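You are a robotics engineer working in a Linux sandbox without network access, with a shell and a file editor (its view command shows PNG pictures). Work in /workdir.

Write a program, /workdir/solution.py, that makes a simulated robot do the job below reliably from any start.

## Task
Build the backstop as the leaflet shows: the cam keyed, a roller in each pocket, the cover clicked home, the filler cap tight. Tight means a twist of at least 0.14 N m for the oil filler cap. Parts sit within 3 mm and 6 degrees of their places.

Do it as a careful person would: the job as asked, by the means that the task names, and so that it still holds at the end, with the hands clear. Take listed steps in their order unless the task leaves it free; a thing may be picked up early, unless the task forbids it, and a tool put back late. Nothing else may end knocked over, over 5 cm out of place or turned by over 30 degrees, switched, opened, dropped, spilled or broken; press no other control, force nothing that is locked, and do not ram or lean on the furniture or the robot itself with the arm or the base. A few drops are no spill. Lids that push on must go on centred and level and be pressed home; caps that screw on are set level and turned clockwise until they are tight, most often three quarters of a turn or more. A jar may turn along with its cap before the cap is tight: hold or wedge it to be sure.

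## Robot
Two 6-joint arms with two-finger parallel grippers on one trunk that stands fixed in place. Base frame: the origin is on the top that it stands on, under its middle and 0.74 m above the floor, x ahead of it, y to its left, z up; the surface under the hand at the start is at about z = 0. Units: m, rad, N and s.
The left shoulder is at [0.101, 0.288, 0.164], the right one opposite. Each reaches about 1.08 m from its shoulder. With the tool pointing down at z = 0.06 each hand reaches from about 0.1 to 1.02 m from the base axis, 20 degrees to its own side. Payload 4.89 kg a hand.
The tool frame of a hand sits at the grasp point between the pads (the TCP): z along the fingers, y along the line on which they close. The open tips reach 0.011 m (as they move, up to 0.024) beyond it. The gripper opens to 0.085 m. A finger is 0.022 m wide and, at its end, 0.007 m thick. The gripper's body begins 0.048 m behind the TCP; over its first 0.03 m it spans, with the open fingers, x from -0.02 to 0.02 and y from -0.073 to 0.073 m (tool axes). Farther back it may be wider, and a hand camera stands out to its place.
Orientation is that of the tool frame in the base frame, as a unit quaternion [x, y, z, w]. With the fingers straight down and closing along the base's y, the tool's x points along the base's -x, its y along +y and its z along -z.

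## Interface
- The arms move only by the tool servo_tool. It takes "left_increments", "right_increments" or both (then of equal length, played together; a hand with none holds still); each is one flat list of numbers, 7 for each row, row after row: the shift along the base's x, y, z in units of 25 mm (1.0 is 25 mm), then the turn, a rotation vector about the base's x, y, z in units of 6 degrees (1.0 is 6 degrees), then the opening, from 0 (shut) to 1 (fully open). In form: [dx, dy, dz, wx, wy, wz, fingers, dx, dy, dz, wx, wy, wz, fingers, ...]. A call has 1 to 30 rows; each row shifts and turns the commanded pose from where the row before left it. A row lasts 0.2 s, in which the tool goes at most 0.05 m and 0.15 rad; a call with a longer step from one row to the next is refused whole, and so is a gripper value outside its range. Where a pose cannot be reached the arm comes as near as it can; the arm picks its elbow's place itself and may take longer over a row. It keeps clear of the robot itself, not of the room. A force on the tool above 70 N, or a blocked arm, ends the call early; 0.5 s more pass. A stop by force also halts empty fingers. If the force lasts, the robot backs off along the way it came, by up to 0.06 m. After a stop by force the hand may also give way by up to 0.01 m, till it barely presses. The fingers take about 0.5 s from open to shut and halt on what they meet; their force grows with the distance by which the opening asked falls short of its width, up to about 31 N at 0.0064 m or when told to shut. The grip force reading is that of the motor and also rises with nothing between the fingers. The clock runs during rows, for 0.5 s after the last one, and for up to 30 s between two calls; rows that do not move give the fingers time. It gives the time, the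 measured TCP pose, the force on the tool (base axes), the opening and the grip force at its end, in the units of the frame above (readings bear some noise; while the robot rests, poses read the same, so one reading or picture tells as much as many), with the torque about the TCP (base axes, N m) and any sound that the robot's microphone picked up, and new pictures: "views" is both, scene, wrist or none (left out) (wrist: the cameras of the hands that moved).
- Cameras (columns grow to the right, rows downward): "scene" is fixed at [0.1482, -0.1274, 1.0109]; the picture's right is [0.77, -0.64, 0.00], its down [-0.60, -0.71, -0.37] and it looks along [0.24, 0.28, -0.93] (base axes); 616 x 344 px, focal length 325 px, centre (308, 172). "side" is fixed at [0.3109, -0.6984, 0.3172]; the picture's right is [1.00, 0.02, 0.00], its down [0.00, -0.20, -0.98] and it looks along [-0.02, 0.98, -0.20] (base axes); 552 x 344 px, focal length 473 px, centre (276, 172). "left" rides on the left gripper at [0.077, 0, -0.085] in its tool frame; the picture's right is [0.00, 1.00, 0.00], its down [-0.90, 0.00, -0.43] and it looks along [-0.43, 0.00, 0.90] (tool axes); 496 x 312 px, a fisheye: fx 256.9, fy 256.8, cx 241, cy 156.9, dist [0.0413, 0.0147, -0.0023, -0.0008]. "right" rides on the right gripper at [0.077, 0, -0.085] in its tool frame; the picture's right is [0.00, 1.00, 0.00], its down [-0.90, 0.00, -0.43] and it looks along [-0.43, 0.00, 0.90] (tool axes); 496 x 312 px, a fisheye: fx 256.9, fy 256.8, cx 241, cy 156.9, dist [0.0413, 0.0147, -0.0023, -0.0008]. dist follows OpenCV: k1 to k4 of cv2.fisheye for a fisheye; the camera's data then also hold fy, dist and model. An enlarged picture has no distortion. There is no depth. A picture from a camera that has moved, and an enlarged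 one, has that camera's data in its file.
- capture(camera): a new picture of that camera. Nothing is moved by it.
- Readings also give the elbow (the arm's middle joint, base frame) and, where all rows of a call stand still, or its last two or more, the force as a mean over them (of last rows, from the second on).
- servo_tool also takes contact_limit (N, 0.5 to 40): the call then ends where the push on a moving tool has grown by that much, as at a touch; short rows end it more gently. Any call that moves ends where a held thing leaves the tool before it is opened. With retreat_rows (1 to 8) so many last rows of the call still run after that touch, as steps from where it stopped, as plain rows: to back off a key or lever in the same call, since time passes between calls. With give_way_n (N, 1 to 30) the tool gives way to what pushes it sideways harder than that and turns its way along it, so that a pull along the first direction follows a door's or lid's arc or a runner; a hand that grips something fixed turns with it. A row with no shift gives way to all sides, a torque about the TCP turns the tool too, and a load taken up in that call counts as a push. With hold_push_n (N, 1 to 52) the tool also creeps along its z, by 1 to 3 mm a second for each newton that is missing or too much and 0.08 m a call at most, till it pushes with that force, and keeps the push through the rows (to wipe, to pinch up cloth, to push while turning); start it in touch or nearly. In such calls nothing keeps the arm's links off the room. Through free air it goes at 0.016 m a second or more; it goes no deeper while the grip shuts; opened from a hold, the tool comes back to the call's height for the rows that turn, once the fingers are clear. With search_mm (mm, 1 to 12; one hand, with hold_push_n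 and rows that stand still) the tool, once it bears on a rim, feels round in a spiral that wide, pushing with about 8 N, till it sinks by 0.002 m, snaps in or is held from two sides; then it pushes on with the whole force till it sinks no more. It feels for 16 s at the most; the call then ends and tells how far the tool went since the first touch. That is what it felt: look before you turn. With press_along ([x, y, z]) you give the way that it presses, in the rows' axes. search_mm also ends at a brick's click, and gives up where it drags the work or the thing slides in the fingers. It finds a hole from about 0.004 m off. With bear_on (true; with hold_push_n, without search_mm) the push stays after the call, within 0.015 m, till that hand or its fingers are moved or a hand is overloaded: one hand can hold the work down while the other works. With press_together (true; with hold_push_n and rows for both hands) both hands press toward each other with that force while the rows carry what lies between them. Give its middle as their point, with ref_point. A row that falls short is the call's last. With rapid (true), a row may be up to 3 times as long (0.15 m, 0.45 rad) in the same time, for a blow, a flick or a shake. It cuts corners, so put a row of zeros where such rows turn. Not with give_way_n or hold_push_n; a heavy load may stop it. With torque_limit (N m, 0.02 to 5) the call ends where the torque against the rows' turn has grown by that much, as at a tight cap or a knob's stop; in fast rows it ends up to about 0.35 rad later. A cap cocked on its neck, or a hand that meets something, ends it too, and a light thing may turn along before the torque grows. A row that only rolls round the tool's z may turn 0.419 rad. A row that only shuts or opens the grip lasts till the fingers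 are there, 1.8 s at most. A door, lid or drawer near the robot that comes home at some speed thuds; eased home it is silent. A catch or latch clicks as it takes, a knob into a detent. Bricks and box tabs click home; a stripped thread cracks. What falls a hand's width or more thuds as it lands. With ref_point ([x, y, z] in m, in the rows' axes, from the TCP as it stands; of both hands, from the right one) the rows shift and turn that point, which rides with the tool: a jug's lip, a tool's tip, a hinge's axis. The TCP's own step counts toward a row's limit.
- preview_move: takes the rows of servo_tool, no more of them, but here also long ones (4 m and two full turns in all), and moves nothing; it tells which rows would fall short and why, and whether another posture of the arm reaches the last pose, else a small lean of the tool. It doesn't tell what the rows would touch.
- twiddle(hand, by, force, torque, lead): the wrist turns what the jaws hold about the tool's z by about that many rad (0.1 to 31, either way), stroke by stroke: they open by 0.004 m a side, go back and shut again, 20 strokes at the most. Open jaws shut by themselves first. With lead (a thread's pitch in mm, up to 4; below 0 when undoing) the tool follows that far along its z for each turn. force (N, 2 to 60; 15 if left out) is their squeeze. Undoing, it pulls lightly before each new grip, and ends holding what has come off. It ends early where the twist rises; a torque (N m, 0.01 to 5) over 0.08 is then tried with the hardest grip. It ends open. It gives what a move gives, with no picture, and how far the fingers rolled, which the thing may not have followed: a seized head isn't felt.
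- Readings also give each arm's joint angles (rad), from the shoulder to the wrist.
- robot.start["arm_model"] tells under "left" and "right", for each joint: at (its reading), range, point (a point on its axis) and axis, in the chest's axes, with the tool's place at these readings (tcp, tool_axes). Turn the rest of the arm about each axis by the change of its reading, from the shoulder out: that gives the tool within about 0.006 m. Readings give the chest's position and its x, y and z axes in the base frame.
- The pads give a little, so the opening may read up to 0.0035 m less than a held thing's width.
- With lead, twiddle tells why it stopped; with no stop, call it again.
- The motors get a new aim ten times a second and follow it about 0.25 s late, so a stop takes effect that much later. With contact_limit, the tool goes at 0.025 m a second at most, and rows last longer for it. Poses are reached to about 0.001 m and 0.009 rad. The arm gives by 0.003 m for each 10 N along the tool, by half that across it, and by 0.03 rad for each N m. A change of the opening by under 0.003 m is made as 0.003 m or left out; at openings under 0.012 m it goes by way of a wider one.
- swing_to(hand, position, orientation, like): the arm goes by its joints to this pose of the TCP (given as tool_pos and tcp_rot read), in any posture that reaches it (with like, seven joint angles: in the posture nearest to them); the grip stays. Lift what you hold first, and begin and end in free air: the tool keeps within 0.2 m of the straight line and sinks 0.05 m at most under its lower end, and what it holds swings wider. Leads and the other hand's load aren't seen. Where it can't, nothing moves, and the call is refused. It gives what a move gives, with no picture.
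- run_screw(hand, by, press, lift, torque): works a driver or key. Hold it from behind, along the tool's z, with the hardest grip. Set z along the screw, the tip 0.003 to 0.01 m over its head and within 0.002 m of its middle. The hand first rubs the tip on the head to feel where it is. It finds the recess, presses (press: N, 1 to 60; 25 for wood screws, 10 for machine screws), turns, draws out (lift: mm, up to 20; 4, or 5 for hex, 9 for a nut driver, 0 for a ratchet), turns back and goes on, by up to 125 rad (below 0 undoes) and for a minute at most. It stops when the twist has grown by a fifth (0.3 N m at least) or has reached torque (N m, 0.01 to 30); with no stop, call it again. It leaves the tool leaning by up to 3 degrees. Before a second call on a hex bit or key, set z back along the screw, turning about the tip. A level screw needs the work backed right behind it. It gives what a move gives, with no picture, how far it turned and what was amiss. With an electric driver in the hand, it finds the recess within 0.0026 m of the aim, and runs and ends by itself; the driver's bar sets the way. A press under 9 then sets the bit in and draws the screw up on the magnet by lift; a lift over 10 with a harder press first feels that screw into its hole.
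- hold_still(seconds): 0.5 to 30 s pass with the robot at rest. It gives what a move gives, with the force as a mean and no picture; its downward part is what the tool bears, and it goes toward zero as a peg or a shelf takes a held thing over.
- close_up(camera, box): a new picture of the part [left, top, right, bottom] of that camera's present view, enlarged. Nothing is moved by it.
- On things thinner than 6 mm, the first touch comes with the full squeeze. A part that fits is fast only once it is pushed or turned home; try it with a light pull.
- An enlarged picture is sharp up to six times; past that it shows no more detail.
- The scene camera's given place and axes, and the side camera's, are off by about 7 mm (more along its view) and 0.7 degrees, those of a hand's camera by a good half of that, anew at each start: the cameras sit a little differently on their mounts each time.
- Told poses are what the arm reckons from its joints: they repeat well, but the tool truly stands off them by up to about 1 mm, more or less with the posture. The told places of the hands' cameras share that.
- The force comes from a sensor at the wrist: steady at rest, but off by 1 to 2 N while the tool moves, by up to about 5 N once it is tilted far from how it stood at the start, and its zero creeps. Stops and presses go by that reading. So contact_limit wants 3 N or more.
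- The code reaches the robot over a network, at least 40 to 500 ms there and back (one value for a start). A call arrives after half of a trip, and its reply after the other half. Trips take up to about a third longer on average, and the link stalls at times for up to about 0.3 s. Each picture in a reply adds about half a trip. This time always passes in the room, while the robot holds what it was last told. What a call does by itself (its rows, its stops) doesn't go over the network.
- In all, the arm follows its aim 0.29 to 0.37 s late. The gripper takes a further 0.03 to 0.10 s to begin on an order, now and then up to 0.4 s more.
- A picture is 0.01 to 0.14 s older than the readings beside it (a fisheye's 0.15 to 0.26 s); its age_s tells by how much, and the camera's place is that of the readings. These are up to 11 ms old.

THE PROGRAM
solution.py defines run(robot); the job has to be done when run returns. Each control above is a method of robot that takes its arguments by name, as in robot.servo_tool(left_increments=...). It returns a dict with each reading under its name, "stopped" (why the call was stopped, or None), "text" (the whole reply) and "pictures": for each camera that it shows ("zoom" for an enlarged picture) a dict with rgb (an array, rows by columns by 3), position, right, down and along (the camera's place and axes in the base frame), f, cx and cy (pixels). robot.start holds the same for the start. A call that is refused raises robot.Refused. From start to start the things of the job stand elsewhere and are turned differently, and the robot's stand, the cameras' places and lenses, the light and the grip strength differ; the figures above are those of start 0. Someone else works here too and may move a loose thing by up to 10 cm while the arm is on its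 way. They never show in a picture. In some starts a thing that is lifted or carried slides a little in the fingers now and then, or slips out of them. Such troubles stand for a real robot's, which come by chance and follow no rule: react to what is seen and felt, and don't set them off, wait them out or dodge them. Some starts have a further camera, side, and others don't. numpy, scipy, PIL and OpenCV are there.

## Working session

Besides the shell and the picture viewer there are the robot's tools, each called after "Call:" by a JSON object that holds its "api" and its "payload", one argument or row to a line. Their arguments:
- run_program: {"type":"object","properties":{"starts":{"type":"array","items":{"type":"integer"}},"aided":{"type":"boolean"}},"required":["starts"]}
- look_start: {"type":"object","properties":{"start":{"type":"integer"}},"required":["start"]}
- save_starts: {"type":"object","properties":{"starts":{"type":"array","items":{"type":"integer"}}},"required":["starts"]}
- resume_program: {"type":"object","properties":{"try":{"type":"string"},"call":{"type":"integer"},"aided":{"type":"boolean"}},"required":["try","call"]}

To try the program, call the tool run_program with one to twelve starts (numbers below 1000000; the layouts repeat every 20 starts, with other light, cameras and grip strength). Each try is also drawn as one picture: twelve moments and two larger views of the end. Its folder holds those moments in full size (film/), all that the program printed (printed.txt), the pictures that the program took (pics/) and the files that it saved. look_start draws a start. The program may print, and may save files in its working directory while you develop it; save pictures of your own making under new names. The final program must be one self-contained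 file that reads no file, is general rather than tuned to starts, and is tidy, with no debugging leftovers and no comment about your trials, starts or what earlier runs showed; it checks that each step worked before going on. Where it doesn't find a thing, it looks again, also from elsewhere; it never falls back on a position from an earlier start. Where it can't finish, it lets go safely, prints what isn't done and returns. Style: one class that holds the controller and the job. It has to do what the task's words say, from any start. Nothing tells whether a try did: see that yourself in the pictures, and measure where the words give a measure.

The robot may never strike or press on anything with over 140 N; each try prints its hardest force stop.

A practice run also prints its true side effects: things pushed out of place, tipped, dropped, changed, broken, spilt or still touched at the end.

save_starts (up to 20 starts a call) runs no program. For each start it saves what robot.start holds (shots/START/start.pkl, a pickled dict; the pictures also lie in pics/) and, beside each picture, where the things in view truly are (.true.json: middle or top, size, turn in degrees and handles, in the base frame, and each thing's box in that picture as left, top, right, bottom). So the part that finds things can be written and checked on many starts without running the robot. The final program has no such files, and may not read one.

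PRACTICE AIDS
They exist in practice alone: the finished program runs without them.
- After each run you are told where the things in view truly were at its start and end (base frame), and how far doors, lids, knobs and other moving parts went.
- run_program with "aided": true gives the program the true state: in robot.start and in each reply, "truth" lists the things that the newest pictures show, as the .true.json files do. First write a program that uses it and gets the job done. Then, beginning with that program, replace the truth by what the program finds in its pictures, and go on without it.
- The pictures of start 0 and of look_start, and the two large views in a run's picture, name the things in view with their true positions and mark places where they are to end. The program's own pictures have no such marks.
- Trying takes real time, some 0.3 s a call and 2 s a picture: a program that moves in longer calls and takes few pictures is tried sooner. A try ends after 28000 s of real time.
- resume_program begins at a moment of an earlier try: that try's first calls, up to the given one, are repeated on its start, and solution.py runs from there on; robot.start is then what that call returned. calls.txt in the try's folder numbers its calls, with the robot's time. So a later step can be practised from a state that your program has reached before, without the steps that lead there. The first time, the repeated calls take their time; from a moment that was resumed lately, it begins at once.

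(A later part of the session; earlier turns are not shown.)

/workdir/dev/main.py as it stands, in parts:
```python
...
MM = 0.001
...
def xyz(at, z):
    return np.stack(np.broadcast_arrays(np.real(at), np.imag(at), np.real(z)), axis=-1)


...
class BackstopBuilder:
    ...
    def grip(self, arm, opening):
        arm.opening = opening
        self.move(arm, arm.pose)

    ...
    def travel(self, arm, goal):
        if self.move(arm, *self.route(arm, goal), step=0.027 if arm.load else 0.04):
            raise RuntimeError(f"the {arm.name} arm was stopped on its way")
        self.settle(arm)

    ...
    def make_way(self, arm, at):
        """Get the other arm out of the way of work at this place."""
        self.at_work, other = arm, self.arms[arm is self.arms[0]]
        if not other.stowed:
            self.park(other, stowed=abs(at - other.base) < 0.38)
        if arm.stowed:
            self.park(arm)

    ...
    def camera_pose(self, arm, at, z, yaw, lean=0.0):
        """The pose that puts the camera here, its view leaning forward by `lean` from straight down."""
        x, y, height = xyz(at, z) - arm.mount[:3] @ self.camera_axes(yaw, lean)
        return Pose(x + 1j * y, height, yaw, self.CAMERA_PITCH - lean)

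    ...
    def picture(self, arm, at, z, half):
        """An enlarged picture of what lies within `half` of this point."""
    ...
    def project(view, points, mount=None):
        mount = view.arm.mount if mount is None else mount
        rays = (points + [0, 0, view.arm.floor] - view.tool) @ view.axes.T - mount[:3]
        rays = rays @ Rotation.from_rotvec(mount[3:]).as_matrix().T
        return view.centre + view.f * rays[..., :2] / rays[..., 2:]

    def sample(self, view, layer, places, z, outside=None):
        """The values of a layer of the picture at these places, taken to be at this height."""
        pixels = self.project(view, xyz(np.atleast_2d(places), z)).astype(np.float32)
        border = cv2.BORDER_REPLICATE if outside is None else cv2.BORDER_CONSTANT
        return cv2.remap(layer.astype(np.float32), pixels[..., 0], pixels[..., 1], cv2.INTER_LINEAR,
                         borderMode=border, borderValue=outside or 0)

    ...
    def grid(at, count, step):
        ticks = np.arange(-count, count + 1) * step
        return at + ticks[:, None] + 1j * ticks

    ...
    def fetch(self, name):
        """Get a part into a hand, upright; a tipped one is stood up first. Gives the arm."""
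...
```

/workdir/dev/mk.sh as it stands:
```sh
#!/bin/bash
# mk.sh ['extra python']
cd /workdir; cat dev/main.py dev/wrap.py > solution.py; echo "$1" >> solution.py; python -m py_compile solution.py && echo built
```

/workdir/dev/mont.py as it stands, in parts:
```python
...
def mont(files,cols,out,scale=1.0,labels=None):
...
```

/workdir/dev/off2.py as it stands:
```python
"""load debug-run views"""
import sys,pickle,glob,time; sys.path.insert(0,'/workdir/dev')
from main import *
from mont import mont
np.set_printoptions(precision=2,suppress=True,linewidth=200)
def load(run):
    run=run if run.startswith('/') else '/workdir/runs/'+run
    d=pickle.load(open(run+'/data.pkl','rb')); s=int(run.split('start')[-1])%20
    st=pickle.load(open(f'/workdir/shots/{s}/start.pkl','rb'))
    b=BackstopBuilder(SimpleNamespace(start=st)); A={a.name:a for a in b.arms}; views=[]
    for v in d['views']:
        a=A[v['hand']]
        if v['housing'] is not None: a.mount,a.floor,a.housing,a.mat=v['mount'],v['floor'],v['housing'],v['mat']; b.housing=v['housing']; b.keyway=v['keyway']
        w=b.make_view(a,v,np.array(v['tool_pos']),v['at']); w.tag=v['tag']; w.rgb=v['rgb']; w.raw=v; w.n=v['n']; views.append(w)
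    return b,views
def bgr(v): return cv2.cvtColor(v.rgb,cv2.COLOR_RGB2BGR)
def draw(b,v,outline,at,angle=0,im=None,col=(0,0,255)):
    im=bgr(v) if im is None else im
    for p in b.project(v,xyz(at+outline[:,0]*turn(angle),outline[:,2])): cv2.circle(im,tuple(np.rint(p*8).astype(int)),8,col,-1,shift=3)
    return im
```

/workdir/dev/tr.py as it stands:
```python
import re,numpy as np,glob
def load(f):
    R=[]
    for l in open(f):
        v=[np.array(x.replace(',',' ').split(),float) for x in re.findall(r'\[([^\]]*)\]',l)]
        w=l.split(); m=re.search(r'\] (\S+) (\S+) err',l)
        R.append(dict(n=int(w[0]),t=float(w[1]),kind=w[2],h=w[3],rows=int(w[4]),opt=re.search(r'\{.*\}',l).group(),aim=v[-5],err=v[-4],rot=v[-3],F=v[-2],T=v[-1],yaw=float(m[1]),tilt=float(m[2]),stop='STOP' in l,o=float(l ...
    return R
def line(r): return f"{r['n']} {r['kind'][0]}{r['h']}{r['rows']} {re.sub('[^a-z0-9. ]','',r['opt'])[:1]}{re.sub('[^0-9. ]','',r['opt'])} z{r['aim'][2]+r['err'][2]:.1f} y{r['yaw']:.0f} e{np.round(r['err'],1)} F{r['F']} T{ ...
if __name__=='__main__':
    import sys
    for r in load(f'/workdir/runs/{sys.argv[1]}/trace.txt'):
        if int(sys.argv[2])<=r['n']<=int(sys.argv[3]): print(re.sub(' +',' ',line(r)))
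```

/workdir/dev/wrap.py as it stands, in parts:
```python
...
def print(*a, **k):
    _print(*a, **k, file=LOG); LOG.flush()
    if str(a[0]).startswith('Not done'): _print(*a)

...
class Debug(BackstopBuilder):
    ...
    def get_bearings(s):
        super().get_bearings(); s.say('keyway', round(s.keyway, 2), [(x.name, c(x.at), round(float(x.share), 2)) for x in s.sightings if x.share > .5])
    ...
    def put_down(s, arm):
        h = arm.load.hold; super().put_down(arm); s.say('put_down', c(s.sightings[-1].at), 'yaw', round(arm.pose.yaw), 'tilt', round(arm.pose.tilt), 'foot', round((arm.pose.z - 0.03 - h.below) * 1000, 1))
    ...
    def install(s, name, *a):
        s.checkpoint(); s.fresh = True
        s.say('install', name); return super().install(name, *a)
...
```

```bash
cd /workdir/dev; grep -v preview ../runs/032_start305/log.txt | sed -n '/\[402\]/,/\[435\]/p' | cut -c1-150; python tr.py 032_start305 403 424; cat > t33.py <<'E'
from off2 import *
ims=[]
for run,ns in (('032_start305',(402,)),('032_start300',None),('032_start301',None),('032_start302',None),('032_start303',(302,)),('032_start304',None)):
    b,views=load(run)
    V=[v for v in views if v.tag in ('cam','key','roller','cap')]
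    print(run,[(v.tag,v.n,round(v.at.real*1000),round(v.at.imag*1000)) for v in V][-8:])
E
python t33.py; cat mont.py
```

```text
[402] t=582 inspect right roller (416.9,-25.5) -> ('(417.6,-26.0)', 87.5, 90.0, 0.0)
[410] t=597 pick roller False yaw 88 tilt 50 open 0.022
[415] t=602 inspect right roller (417.6,-26.0) -> ('(417.8,-26.0)', 87.3, 90.0, 0.0)
[424] t=616 pick roller False yaw -3 tilt 0 open 0.0361
[429] t=620 inspect right roller (417.8,-26.0) -> ('(417.8,-25.8)', 87.1, 90.0, 0.0)
[435] t=631 pick roller False yaw 87 tilt 50 open 0.022
404 sr30 z76.9 y88 e[ 1.4 -0.2 -0.3] F[-0.1 -1.4 0.1] T[ 0.09 -0.05 0.04] o22.0
405 sr2 z57.2 y88 e[ 1.2 -0.4 0. ] F[-0.4 -1.6 0.6] T[ 0.17 -0.07 0.09] o21.6
406 hr0 s 0.5 z57.3 y88 e[ 1.2 -0.3 0.1] F[-0.7 -1.6 0.7] T[ 0.17 -0.1 0.12] o21.6
407 sr2 z55.1 y88 e[ 1.4 -0.3 -0.1] F[-0.6 -0.6 0.4] T[ 0.05 -0.09 0.11] o21.6
408 sr2 z54.0 y88 e[ 0. -0.1 0.8] F[-0.2 -1.2 0.8] T[ 0.15 -0.05 0.07] o22.0
409 sr8 c 6 z37.7 y88 e[ 0.1 -0.1 13.5] F[ 0.6 -1.2 1.2] T[ 0.18 0.01 -0.02] o21.6 STOP
410 sr4 z68.4 y88 e[ 0. -0.2 0.7] F[ 0. -1.5 0.7] T[ 0.15 -0.04 0.02] o22.0
411 sr1 z68.5 y88 e[ 0. -0.2 0.8] F[ 0.1 -1.5 0.6] T[ 0.15 -0.03 0. ] o60.1
413 sr8 z141.6 y83 e[ 0.4 -0.6 0.6] F[ 0.3 -0.4 0.2] T[0.03 0.01 0. ] o60.1
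414 hr0 s 0.5 z141.5 y83 e[ 0.3 -0.6 0.5] F[-0.3 -0.1 0.2] T[-0.02 -0.07 0.04] o60.1
417 sr20 z56.6 y-3 e[-0.2 -0.1 0.1] F[1. 0.1 0.4] T[-0.04 0.13 0.01] o36.1
418 hr0 s 0.5 z56.7 y-3 e[-0. -0.2 0.2] F[0.9 0. 0.8] T[-0.02 0.12 0.01] o36.1
419 sr2 z54.8 y-3 e[-0.2 -0.2 0.3] F[ 0.3 -0.6 0.8] T[0.07 0.05 0.02] o36.1
420 sr2 z52.5 y-3 e[-0.2 0.8 0. ] F[0. 0.6 0.2] T[-0.11 0. 0.01] o36.1
421 sr2 z50.6 y-3 e[-0.2 -0.3 0.1] F[-0.6 -0.9 0.7] T[ 0.1 -0.1 0.02] o36.1
422 sr2 z48.5 y-3 e[-0.2 -0.3 0. ] F[0.3 0.3 0.8] T[-0.07 0.05 0.02] o36.1
423 sr7 c 6 z35.5 y-3 e[ 0.2 0.6 12. ] F[ 0.8 -0.8 1.5] T[0.01 0.09 0.03] o36.1 STOP
424 sr4 z65.6 y-3 e[0. 0.5 0.1] F[1. 0.3 0.1] T[-0.06 0.15 -0.01] o36.1
032_start305 [('roller', 653, 418, -25), ('roller', 667, 592, -277), ('roller', 716, 386, 427), ('roller', 723, 417, -25), ('roller', 737, 601, -508), ('roller', 742, 448, -513), ('roller', 747, 467, -500), ('roller', 752, 552, -520)]
032_start300 [('roller', 406, 376, -61), ('roller', 436, 217, -60), ('roller', 463, 236, 20), ('cap', 538, 321, 207), ('cap', 595, 328, 217), ('cap', 642, 323, 212), ('cap', 681, 328, 218), ('cap', 728, 323, 212)]
032_start301 [('cam', 87, 223, 202), ('cam', 112, 315, -299), ('cam', 151, 315, -298), ('cam', 196, 305, -288), ('cam', 237, 315, -298), ('cam', 282, 305, -288)]
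032_start302 [('cam', 164, 376, -175), ('cam', 213, 326, 138), ('cam', 220, 367, -160), ('cam', 225, 365, -178), ('cam', 266, 324, 137), ('cam', 273, 376, -175), ('cam', 322, 326, 138), ('cam', 329, 368, -160)]
032_start303 [('key', 761, 334, -229), ('key', 770, 93, -272), ('key', 775, 528, 72), ('key', 784, 275, -243), ('key', 789, 278, -270), ('key', 795, 281, -487), ('key', 840, 419, -64), ('key', 845, 406, -51)]
032_start304 [('key', 562, 406, -51), ('key', 567, 320, -39), ('key', 572, 306, -27), ('key', 586, 320, -216), ('key', 591, 305, -25), ('key', 600, 359, 417), ('key', 607, 351, -401), ('key', 612, 354, -417)]
import sys,cv2,numpy as np
def mont(files,cols,out,scale=1.0,labels=None):
    ims=[cv2.imread(f) if isinstance(f,str) else f for f in files]
    ims=[cv2.resize(i,None,fx=scale,fy=scale,interpolation=cv2.INTER_CUBIC if scale>1 else cv2.INTER_AREA) if scale!=1 else i.copy() for i in ims]
    h=max(i.shape[0] for i in ims); w=max(i.shape[1] for i in ims)
    rows=(len(ims)+cols-1)//cols
    M=np.zeros((h*rows,w*cols,3),np.uint8)
    for k,i in enumerate(ims):
        if labels is not None: cv2.putText(i,str(labels[k]),(4,16),0,0.55,(0,255,255),2)
        M[k//cols*h:k//cols*h+i.shape[0],k%cols*w:k%cols*w+i.shape[1]]=i
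    cv2.imwrite(out,M)
if __name__=='__main__':
    mont(sys.argv[4:],int(sys.argv[2]),sys.argv[1],float(sys.argv[3]))
```

```bash
cd /workdir/dev; cat > t34.py <<'E'
from off2 import *
ims=[];lab=[]
def near(run,at,tag=None,k=0,crop=None):
    b,views=load(run)
    V=[v for v in views if v.n>100 and (v.tag==tag)and abs(v.at-at)<(0.02 if tag!='survey' else 0.3)]
    if tag=='survey': V=sorted(V,key=lambda v:abs(v.at-at)); V=[v for v in V if v.n>crop]
    v=V[k]; im=bgr(v)
    if tag=='survey':
        u,w=b.project(v,xyz(at,0.02)).astype(int); r=int(v.f*0.07/0.44); im=im[max(0,w-r):w+r,max(0,u-r):u+r]
    ims.append(cv2.resize(im,(400,400),interpolation=cv2.INTER_CUBIC)); lab.append(f'{run[-3:]} {v.n}')
near('032_start305',0.417-0.025j,'roller')
near('032_start300',0.325+0.211j,'cap')
near('032_start301',0.207+0.162j,'survey',0,110)
near('032_start302',0.326+0.134j,'cam')
near('032_start303',0.43+0.216j,'key',1)
near('032_start304',0.43+0.216j,'key',1)
mont(ims,3,'/workdir/pics/m1.png',1.0,lab)
E
python t34.py
```

```text
(no output)
```

View /workdir/pics/m1.png

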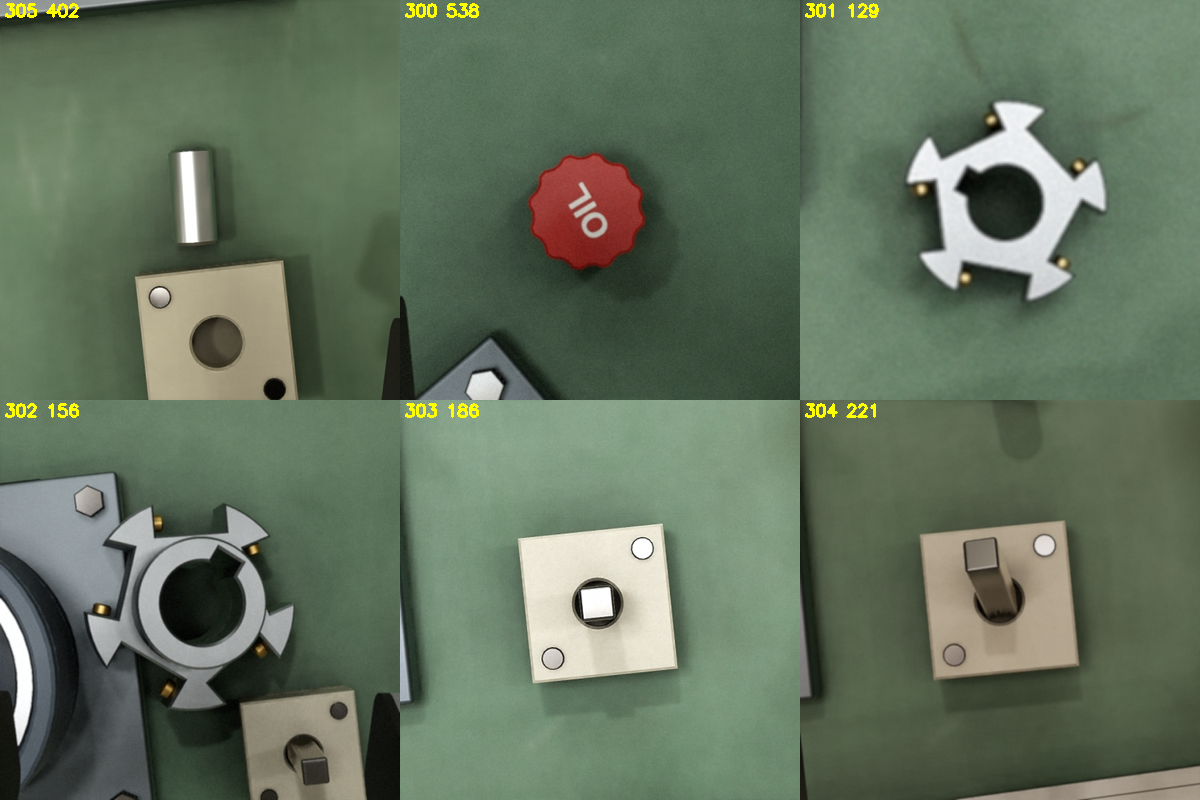

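```bash
cd /workdir/dev; cat > t35.py <<'E'
from off2 import *
ims=[];lab=[]
def pair(run,at,after):
    b,views=load(run)
    V=[v for v in views if v.tag=='survey']
    ref=min(V[:6],key=lambda v:abs(v.at-at))
    new=[v for v in V if v.n>after and v.at==ref.at and v.arm is ref.arm][0]
    print(run,ref.n,new.n,ref.rgb.shape,(new.tool-ref.tool)*1000,ref.f)
    G=b.grid(at,250,0.5*MM)
    A,B=[b.sample(v,v.image,G,0.012) for v in (ref,new)]
    d=np.sqrt(((A-B*np.median(A/B))**2).mean(2))
    for im in (A,B): ims.append(np.clip(im**2-4,0,255).astype(np.uint8)[::-1,::-1,::-1])
    ims.append(cv2.cvtColor(np.clip(d*60,0,255).astype(np.uint8)[::-1,::-1],cv2.COLOR_GRAY2BGR))
pair('032_start303',0.43+0.17j,200)
pair('032_start305',0.41+0.02j,220)
mont(ims,3,'/workdir/pics/m1.png',0.8)
E
python t35.py
```

```text
032_start303 16 261 (496, 496, 3) [2.  0.5 7.7] 575.0
032_start305 16 316 (496, 496, 3) [3.2 1.  1. ] 575.9
```

View /workdir/pics/m1.png

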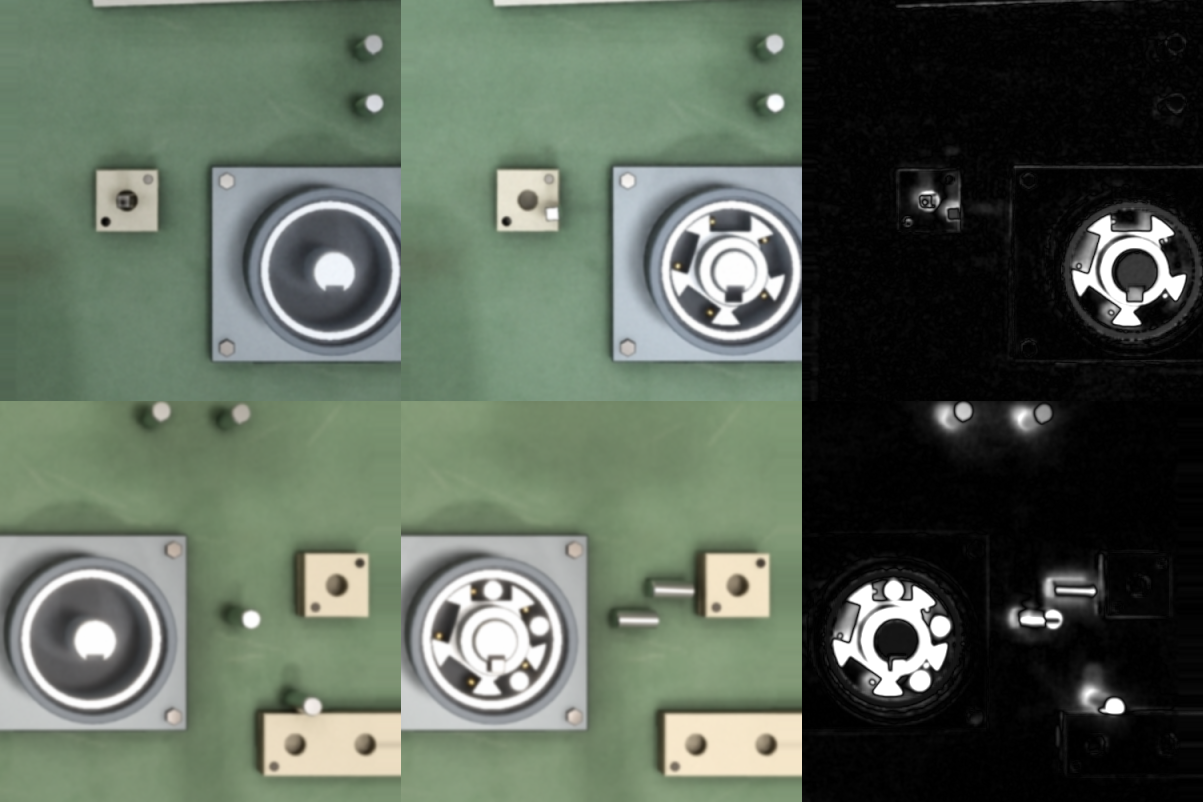

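```bash
cd /workdir/dev; cat > x5.py <<'E'
INJECT = dict(cam=0, key=1, roller=1, cover=0, cap=0)
WHERE = (0.004, 0.075)
def SCRIPT(b):
    b.get_bearings(); b.install('cam', b.put_cam, b.secure_cam)
    def overview(arm, tag):
        b.tag = tag; b.make_way(arm, b.housing); b.grip(arm, 0.085)
        b.travel(arm, b.camera_pose(arm, b.housing, 0.27, 90 * arm.side)); b.robot.capture(camera=arm.name); b.picture(arm, b.housing, 0.025, 0.105)
    steps = [('key', b.put_key)] + [('roller', b.put_roller, p) for p in b.robot.rng.permutation(b.POCKETS)]
    for name, put, *where in steps:
        b.fresh = True
        overview(b.arms[0], 'ref')
        try:
            arm = b.fetch(name); put(arm, *where)
            if arm.load: b.put_down(arm)
        except b.Dropped: pass
        except RuntimeError as e: print(e); break
        b.stack = 0.08
        overview(b.arms[0], 'new')
        b.stack = 0.06
E
./mk.sh "$(cat x5.py)"
```

```text
built
```

Call:
{"api": "run_program", "payload": {
  "starts": [306,307,310,311,312,313,314,315],
  "aided": true
}}

```text
start 306: the program ran to its end; ended at 459 s after 316 calls; force stops 0; side effects: none; picture: runs/033_start306/film.png
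truly, at the start (base frame, m): star cam middle [0.352, 0.269, 0.017], turned -56.0 degrees; black shaft key middle [0.43, 0.215, 0.022], turned -90.0 degrees; clutch roller middle [0.386, 0.192, 0.013], turned 123.0 degrees; clutch roller middle [0.359, -0.298, 0.013], turned -15.0 degrees; clutch roller middle [0.51, 0.137, 0.013], turned -158.0 degrees; clutch roller middle [0.24, -0.199, 0.013], turned -53.0 degrees; clutch roller middle [0.487, 0.077, 0.013], turned 141.0 degrees; backstop cover middle [0.474, 0.356, 0.014], turned 161.0 degrees; oil filler cap middle [0.209, 0.172, 0.012], turned 13.0 degrees; wire brush middle [0.66, 0.495, 0.02], turned -110.0 degrees; backstop leaflet middle [0.641, 0.063, 0.133], turned -89.0 degrees
truly, at the end (base frame, m): star cam middle [0.39, 0.095, 0.035], turned -90.0 degrees; black shaft key middle [0.422, 0.172, 0.01], turned -90.0 degrees; clutch roller middle [0.391, 0.15, 0.023], turned 148.0 degrees; clutch roller middle [0.398, -0.003, 0.006], turned 145.0 degrees; clutch roller middle [0.515, 0.234, 0.006], turned 140.0 degrees; clutch roller middle [0.355, 0.006, 0.006], turned 48.0 degrees; clutch roller middle [0.412, 0.081, 0.054], turned 132.0 degrees; backstop cover middle [0.474, 0.356, 0.014], turned 161.0 degrees; oil filler cap middle [0.209, 0.172, 0.012], turned 13.0 degrees; backstop leaflet middle [0.641, 0.063, 0.133], turned -89.0 degrees; wire brush middle [0.66, 0.495, 0.02], turned -110.0 degrees

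start 307: the program ran to its end; ended at 681 s after 390 calls; force stops 0; side effects: none; picture: runs/033_start307/film.png
truly, at the start (base frame, m): star cam middle [0.075, 0.119, 0.017], turned -58.0 degrees; black shaft key middle [0.33, 0.165, 0.022], turned -90.0 degrees; clutch roller middle [0.369, 0.213, 0.013], turned 39.0 degrees; clutch roller middle [0.383, -0.145, 0.013], turned 48.0 degrees; clutch roller middle [0.142, -0.293, 0.013], turned -54.0 degrees; clutch roller middle [0.244, -0.374, 0.013], turned 94.0 degrees; backstop cover middle [0.398, 0.365, 0.014], turned 122.0 degrees; oil filler cap middle [0.333, -0.057, 0.012], turned 103.0 degrees; backstop leaflet middle [0.532, 0.021, 0.133], turned -90.0 degrees; masking tape middle [0.54, -0.355, 0.013], turned -90.0 degrees; wire brush middle [0.56, 0.445, 0.02], turned -110.0 degrees
truly, at the end (base frame, m): star cam middle [0.29, 0.045, 0.035], turned -90.0 degrees; black shaft key middle [0.325, 0.151, 0.034], turned -90.0 degrees; clutch roller middle [0.29, 0.071, 0.049], turned -7.0 degrees; clutch roller middle [0.326, 0.004, 0.023], turned -17.0 degrees; clutch roller middle [0.084, 0.337, 0.006], turned 97.0 degrees; clutch roller middle [0.142, -0.293, 0.013], turned -54.0 degrees; clutch roller middle [0.192, -0.032, 0.006], turned 21.0 degrees; backstop cover middle [0.398, 0.365, 0.014], turned 122.0 degrees; oil filler cap middle [0.333, -0.057, 0.012], turned 103.0 degrees; backstop leaflet middle [0.532, 0.021, 0.133], turned -90.0 degrees; masking tape middle [0.54, -0.355, 0.013], turned -90.0 degrees; wire brush middle [0.56, 0.445, 0.02], turned -110.0 degrees

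start 310: the program ran to its end; ended at 529 s after 318 calls; force stops 0; side effects: none; picture: runs/033_start310/film.png
truly, at the start (base frame, m): star cam middle [0.375, -0.009, 0.017], turned 45.0 degrees; black shaft key middle [0.43, 0.215, 0.022], turned -90.0 degrees; clutch roller middle [0.226, 0.198, 0.013], turned 123.0 degrees; clutch roller middle [0.482, -0.201, 0.013], turned 50.0 degrees; clutch roller middle [0.307, 0.2, 0.013], turned -89.0 degrees; clutch roller middle [0.481, 0.052, 0.013], turned 174.0 degrees; clutch roller middle [0.272, -0.108, 0.013], turned 127.0 degrees; backstop cover middle [0.497, 0.402, 0.014], turned 127.0 degrees; oil filler cap middle [0.259, 0.137, 0.012], turned -170.0 degrees; backstop leaflet middle [0.618, 0.088, 0.133], turned -88.0 degrees; wire brush middle [0.66, 0.495, 0.02], turned -110.0 degrees
truly, at the end (base frame, m): star cam middle [0.389, 0.095, 0.035], turned -90.0 degrees; black shaft key middle [0.438, 0.171, 0.004], turned 90.0 degrees; clutch roller middle [0.333, 0.221, 0.006], turned -150.0 degrees; clutch roller middle [0.474, -0.014, 0.006], turned 21.0 degrees; clutch roller middle [0.383, 0.12, 0.054], turned 85.0 degrees; clutch roller middle [0.432, 0.081, 0.064], turned -130.0 degrees; clutch roller middle [0.354, 0.055, 0.023], turned -7.0 degrees; backstop cover middle [0.497, 0.402, 0.014], turned 127.0 degrees; oil filler cap middle [0.259, 0.137, 0.012], turned -170.0 degrees; backstop leaflet middle [0.618, 0.088, 0.133], turned -88.0 degrees; wire brush middle [0.66, 0.495, 0.02], turned -110.0 degrees

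start 311: the program ran to its end; ended at 537 s after 326 calls; force stops 0; side effects: none; picture: runs/033_start311/film.png
truly, at the start (base frame, m): star cam middle [0.218, 0.168, 0.017], turned 46.0 degrees; black shaft key middle [0.38, 0.165, 0.022], turned -90.0 degrees; clutch roller middle [0.368, 0.194, 0.013], turned -27.0 degrees; clutch roller middle [0.367, -0.167, 0.013], turned -55.0 degrees; clutch roller middle [0.32, -0.204, 0.013], turned -13.0 degrees; clutch roller middle [0.426, -0.206, 0.013], turned 30.0 degrees; clutch roller middle [0.163, -0.136, 0.013], turned 17.0 degrees; backstop cover middle [0.28, 0.309, 0.014], turned 152.0 degrees; oil filler cap middle [0.455, -0.122, 0.012], turned 130.0 degrees; backstop leaflet middle [0.605, 0.036, 0.133], turned -87.0 degrees; masking tape middle [0.59, -0.355, 0.013], turned -90.0 degrees; wire brush middle [0.61, 0.445, 0.02], turned -110.0 degrees
truly, at the end (base frame, m): star cam middle [0.339, 0.045, 0.035], turned -90.0 degrees; black shaft key middle [0.365, 0.13, 0.018], turned -90.0 degrees; clutch roller middle [0.356, 0.202, 0.006], turned 115.0 degrees; clutch roller middle [0.249, -0.05, 0.006], turned 96.0 degrees; clutch roller middle [0.328, -0.059, 0.006], turned 29.0 degrees; clutch roller middle [0.435, -0.054, 0.013], turned 117.0 degrees; clutch roller middle [0.279, 0.022, 0.016], turned -164.0 degrees; backstop cover middle [0.28, 0.309, 0.014], turned 152.0 degrees; oil filler cap middle [0.455, -0.122, 0.012], turned 130.0 degrees; backstop leaflet middle [0.605, 0.036, 0.133], turned -87.0 degrees; masking tape middle [0.59, -0.355, 0.013], turned -90.0 degrees; wire brush middle [0.61, 0.445, 0.02], turned -110.0 degrees

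start 312: the program ran to its end; ended at 478 s after 314 calls; force stops 0; side effects: none; picture: runs/033_start312/film.png
truly, at the start (base frame, m): star cam middle [0.257, 0.216, 0.017], turned -175.0 degrees; black shaft key middle [0.38, 0.165, 0.022], turned -90.0 degrees; clutch roller middle [0.185, -0.186, 0.013], turned 164.0 degrees; clutch roller middle [0.218, 0.092, 0.013], turned -68.0 degrees; clutch roller middle [0.172, 0.044, 0.013], turned -37.0 degrees; clutch roller middle [0.462, 0.07, 0.013], turned -86.0 degrees; clutch roller middle [0.197, -0.099, 0.013], turned -3.0 degrees; backstop cover middle [0.351, 0.346, 0.014], turned -50.0 degrees; oil filler cap middle [0.375, -0.2, 0.012], turned -21.0 degrees; backstop leaflet middle [0.603, 0.013, 0.133], turned -86.0 degrees; masking tape middle [0.59, -0.355, 0.013], turned -90.0 degrees; wire brush middle [0.61, 0.445, 0.02], turned -110.0 degrees
truly, at the end (base frame, m): star cam middle [0.339, 0.045, 0.035], turned -90.0 degrees; black shaft key middle [0.286, 0.152, 0.004], turned 99.0 degrees; clutch roller middle [0.293, -0.057, 0.006], turned -102.0 degrees; clutch roller middle [0.142, -0.071, 0.006], turned 47.0 degrees; clutch roller middle [0.314, 0.044, 0.049], turned 119.0 degrees; clutch roller middle [0.359, 0.063, 0.049], turned -169.0 degrees; clutch roller middle [0.268, -0.018, 0.011], turned 22.0 degrees; backstop cover middle [0.351, 0.346, 0.014], turned -50.0 degrees; oil filler cap middle [0.375, -0.2, 0.012], turned -21.0 degrees; backstop leaflet middle [0.603, 0.013, 0.133], turned -86.0 degrees; masking tape middle [0.59, -0.355, 0.013], turned -90.0 degrees

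start 313: the program ran to its end; ended at 490 s after 317 calls; force stops 0; side effects: none; picture: runs/033_start313/film.png
truly, at the start (base frame, m): star cam middle [0.34, 0.238, 0.017], turned 89.0 degrees; black shaft key middle [0.43, 0.215, 0.022], turned -90.0 degrees; clutch roller middle [0.136, -0.165, 0.013], turned -41.0 degrees; clutch roller middle [0.51, 0.214, 0.013], turned -138.0 degrees; clutch roller middle [0.436, -0.199, 0.013], turned 89.0 degrees; clutch roller middle [0.38, -0.224, 0.013], turned 161.0 degrees; clutch roller middle [0.221, -0.057, 0.013], turned 17.0 degrees; backstop cover middle [0.454, 0.306, 0.014], turned -102.0 degrees; oil filler cap middle [0.484, -0.101, 0.012], turned 99.0 degrees; backstop leaflet middle [0.649, 0.036, 0.133], turned -87.0 degrees; masking tape middle [0.64, -0.305, 0.013], turned -90.0 degrees
truly, at the end (base frame, m): star cam middle [0.389, 0.095, 0.035], turned -89.0 degrees; black shaft key middle [0.413, 0.181, 0.018], turned -100.0 degrees; clutch roller middle [0.365, 0.08, 0.055], turned -119.0 degrees; clutch roller middle [0.409, 0.172, 0.006], turned 78.0 degrees; clutch roller middle [0.504, 0.042, 0.006], turned -60.0 degrees; clutch roller middle [0.331, 0.019, 0.012], turned 19.0 degrees; clutch roller middle [0.301, 0.049, 0.013], turned 58.0 degrees; backstop cover middle [0.454, 0.306, 0.014], turned -102.0 degrees; oil filler cap middle [0.484, -0.101, 0.012], turned 99.0 degrees; backstop leaflet middle [0.649, 0.036, 0.133], turned -87.0 degrees

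start 314: the program ran to its end; ended at 574 s after 366 calls; force stops 0; side effects: none; picture: runs/033_start314/film.png
truly, at the start (base frame, m): star cam middle [0.228, -0.012, 0.017], turned 92.0 degrees; black shaft key middle [0.43, 0.215, 0.022], turned -90.0 degrees; clutch roller middle [0.277, -0.24, 0.013], turned -113.0 degrees; clutch roller middle [0.477, -0.146, 0.013], turned 18.0 degrees; clutch roller middle [0.232, -0.222, 0.013], turned -69.0 degrees; clutch roller middle [0.497, 0.015, 0.013], turned -57.0 degrees; clutch roller middle [0.492, 0.095, 0.013], turned -144.0 degrees; backstop cover middle [0.454, 0.339, 0.014], turned -152.0 degrees; oil filler cap middle [0.41, -0.211, 0.012], turned 46.0 degrees; backstop leaflet middle [0.659, 0.062, 0.133], turned -91.0 degrees; masking tape middle [0.64, -0.305, 0.013], turned -90.0 degrees
truly, at the end (base frame, m): star cam middle [0.39, 0.095, 0.035], turned -90.0 degrees; black shaft key middle [0.422, 0.197, 0.034], turned -90.0 degrees; clutch roller middle [0.381, 0.071, 0.054], turned 152.0 degrees; clutch roller middle [0.357, -0.029, 0.013], turned 97.0 degrees; clutch roller middle [0.365, 0.104, 0.041], turned 30.0 degrees; clutch roller middle [0.472, 0.032, 0.006], turned -88.0 degrees; clutch roller middle [0.448, 0.09, 0.023], turned -172.0 degrees; backstop cover middle [0.454, 0.339, 0.014], turned -152.0 degrees; oil filler cap middle [0.41, -0.211, 0.012], turned 46.0 degrees; backstop leaflet middle [0.659, 0.062, 0.133], turned -91.0 degrees; wire brush middle [0.66, 0.495, 0.02], turned -110.0 degrees

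start 315: the program ran to its end; ended at 446 s after 310 calls; force stops 0; side effects: none; picture: runs/033_start315/film.png
truly, at the start (base frame, m): star cam middle [0.166, 0.188, 0.017], turned 174.0 degrees; black shaft key middle [0.38, 0.115, 0.022], turned -90.0 degrees; clutch roller middle [0.209, -0.019, 0.013], turned -167.0 degrees; clutch roller middle [0.217, 0.119, 0.013], turned 172.0 degrees; clutch roller middle [0.211, 0.084, 0.013], turned 154.0 degrees; clutch roller middle [0.234, -0.087, 0.013], turned -24.0 degrees; clutch roller middle [0.41, -0.118, 0.013], turned -2.0 degrees; backstop cover middle [0.344, 0.204, 0.014], turned -60.0 degrees; oil filler cap middle [0.158, -0.194, 0.012], turned -40.0 degrees; backstop leaflet middle [0.571, 0.022, 0.133], turned -82.0 degrees; masking tape middle [0.59, -0.405, 0.013], turned -90.0 degrees; wire brush middle [0.61, 0.395, 0.02], turned -110.0 degrees
truly, at the end (base frame, m): star cam middle [0.339, -0.005, 0.035], turned -90.0 degrees; black shaft key middle [0.369, 0.087, 0.018], turned -90.0 degrees; clutch roller middle [0.279, -0.013, 0.016], turned -179.0 degrees; clutch roller middle [0.28, 0.034, 0.016], turned -92.0 degrees; clutch roller middle [0.287, 0.018, 0.023], turned -176.0 degrees; clutch roller middle [0.358, -0.031, 0.049], turned 138.0 degrees; clutch roller middle [0.336, -0.031, 0.042], turned 80.0 degrees; backstop cover middle [0.344, 0.204, 0.014], turned -60.0 degrees; oil filler cap middle [0.158, -0.194, 0.012], turned -40.0 degrees; backstop leaflet middle [0.571, 0.022, 0.133], turned -82.0 degrees; masking tape middle [0.59, -0.405, 0.013], turned -90.0 degrees; wire brush middle [0.61, 0.395, 0.02], turned -110.0 degrees
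```

```bash
cd /workdir/dev; cat > t36.py <<'E'
from off2 import *
ims=[];lab=[]
for s in (306,307,310,311,312,313,314,315):
    b,views=load(f'033_start{s}')
    v=[v for v in views if v.tag=='new'][-1]
    ims.append(cv2.resize(bgr(v),(400,400),interpolation=cv2.INTER_AREA)); lab.append(s)
print(v.rgb.shape,v.f)
mont(ims,4,'/workdir/pics/m1.png',1,lab)
E
python t36.py; grep -h truth ../runs/033_*/log.txt | awk '{print $3,$4,$(NF-6),$(NF-4),$(NF-2)}' | sed 's/ from//' | sort -u | awk '$(NF-2)<100' | sort -k1,1 -k3n | tr '\n' ';'
```

```text
(496, 496, 3) 560.0
roller 79 0.006 90;roller 96 0.006 90;roller 99 0.006 90;roller 96 0.011 60;roller 96 0.012 124;roller 62 0.016 90;roller 65 0.016 91;roller 72 0.016 89;roller 54 0.023 0;roller 55 0.023 0;roller 58 0.023 0;roller 27 0.041 109;roller 26 0.042 89;roller 25 0.049 0;roller 26 0.049 0;roller 26 0.049 180;roller 31 0.049 40;roller 32 0.049 43;roller 26 0.054 37;roller 26 0.054 40;roller 26 0.054 44;roller 27 0.054 45;roller 29 0.055 68;roller 44 0.064 0;shaft key 83 0.01 66;shaft key 85 0.018 0;shaft key 88 0.018 0;shaft key 90 0.004 90;shaft key 97 0.018 0;
```

View /workdir/pics/m1.png

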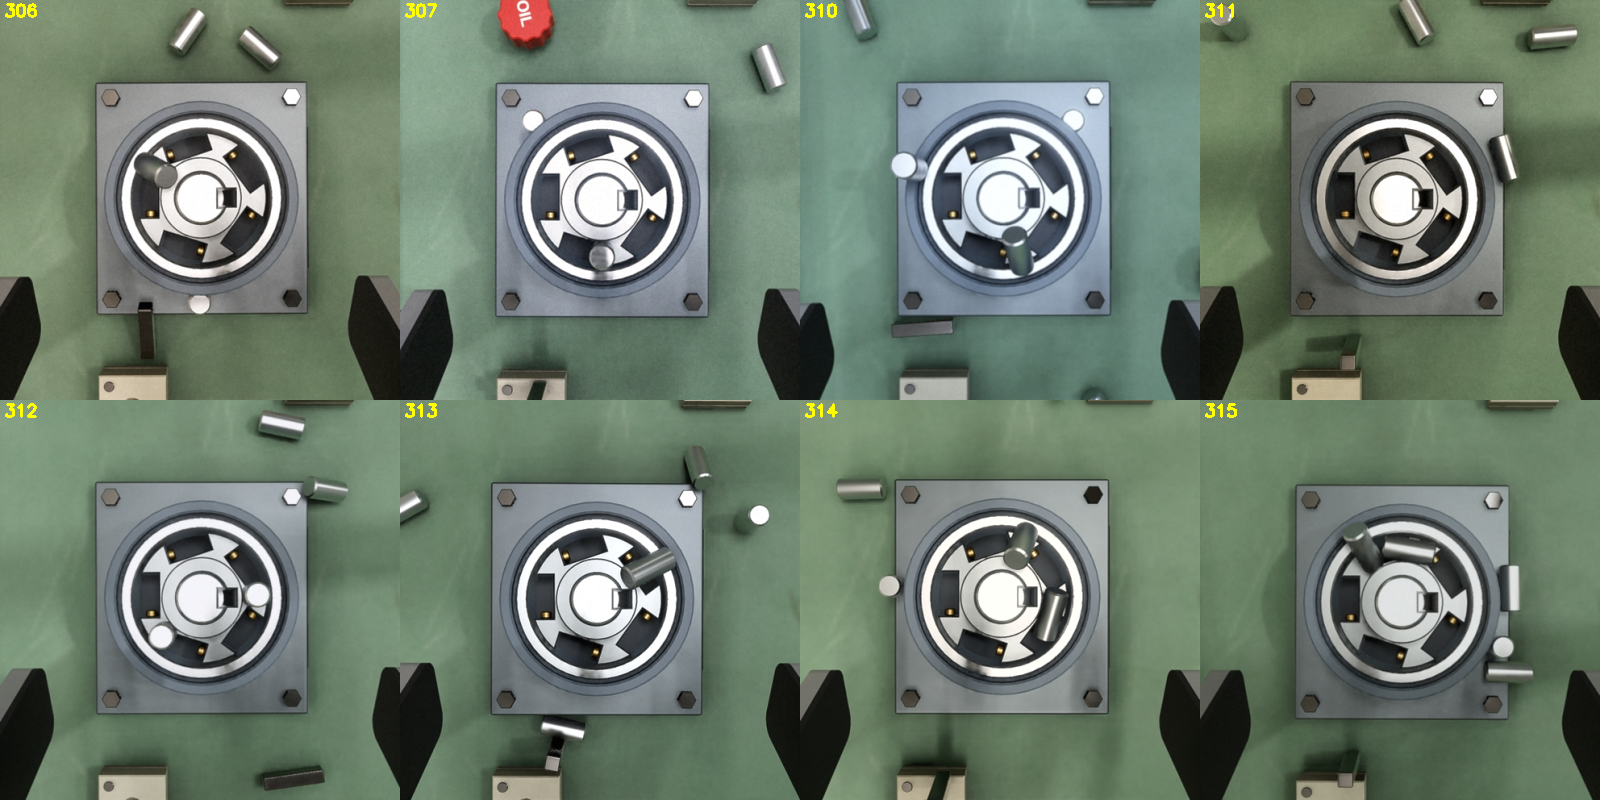

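```bash
cd /workdir/dev; cat > strays.py <<'E'
from off2 import *
import re
def cases():
    out=[]
    for s in (306,307,310,311,312,313,314,315):
        b,views=load(f'033_start{s}')
        R=[v for v in views if v.tag=='ref']; N=[v for v in views if v.tag=='new']
        b.views=views
        for r,n in zip(R,N):
            old=[np.array(t['centre']) for t in r.raw['truth']]
            new=[t for t in n.raw['truth'] if ('roller' in t['name'] or 'key' in t['name']) and min(np.linalg.norm(o-t['centre']) for o in old)>0.008 and abs(complex(*t['centre'][:2])-b.housing)<0.115]
            if new: out.append((s,b,r,n,new[0]))
    return out
E
cat > t37.py <<'E'
from strays import *
ims=[];lab=[]
for s,b,r,n,t in cases():
    at=complex(*t['centre'][:2])
    if t['centre'][2]<0.007: continue
    G=b.grid(at,66,0.4*MM); z=t['centre'][2]
    A,B=[b.sample(v,v.image,G,z) for v in (r,n)]
    d=np.sqrt(((A-B)**2).mean(2))
    im=np.hstack([np.clip(B**2-4,0,255).astype(np.uint8)[...,::-1],cv2.cvtColor(np.clip(d*50,0,255).astype(np.uint8),cv2.COLOR_GRAY2BGR)])
    ims.append(im); lab.append(f"{s} {t['centre'][2]*1000:.0f} {t['tilt']}")
print(len(ims))
mont(ims,5,'/workdir/pics/m1.png',1.1,lab)
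E
python t37.py
```

```text
28
```

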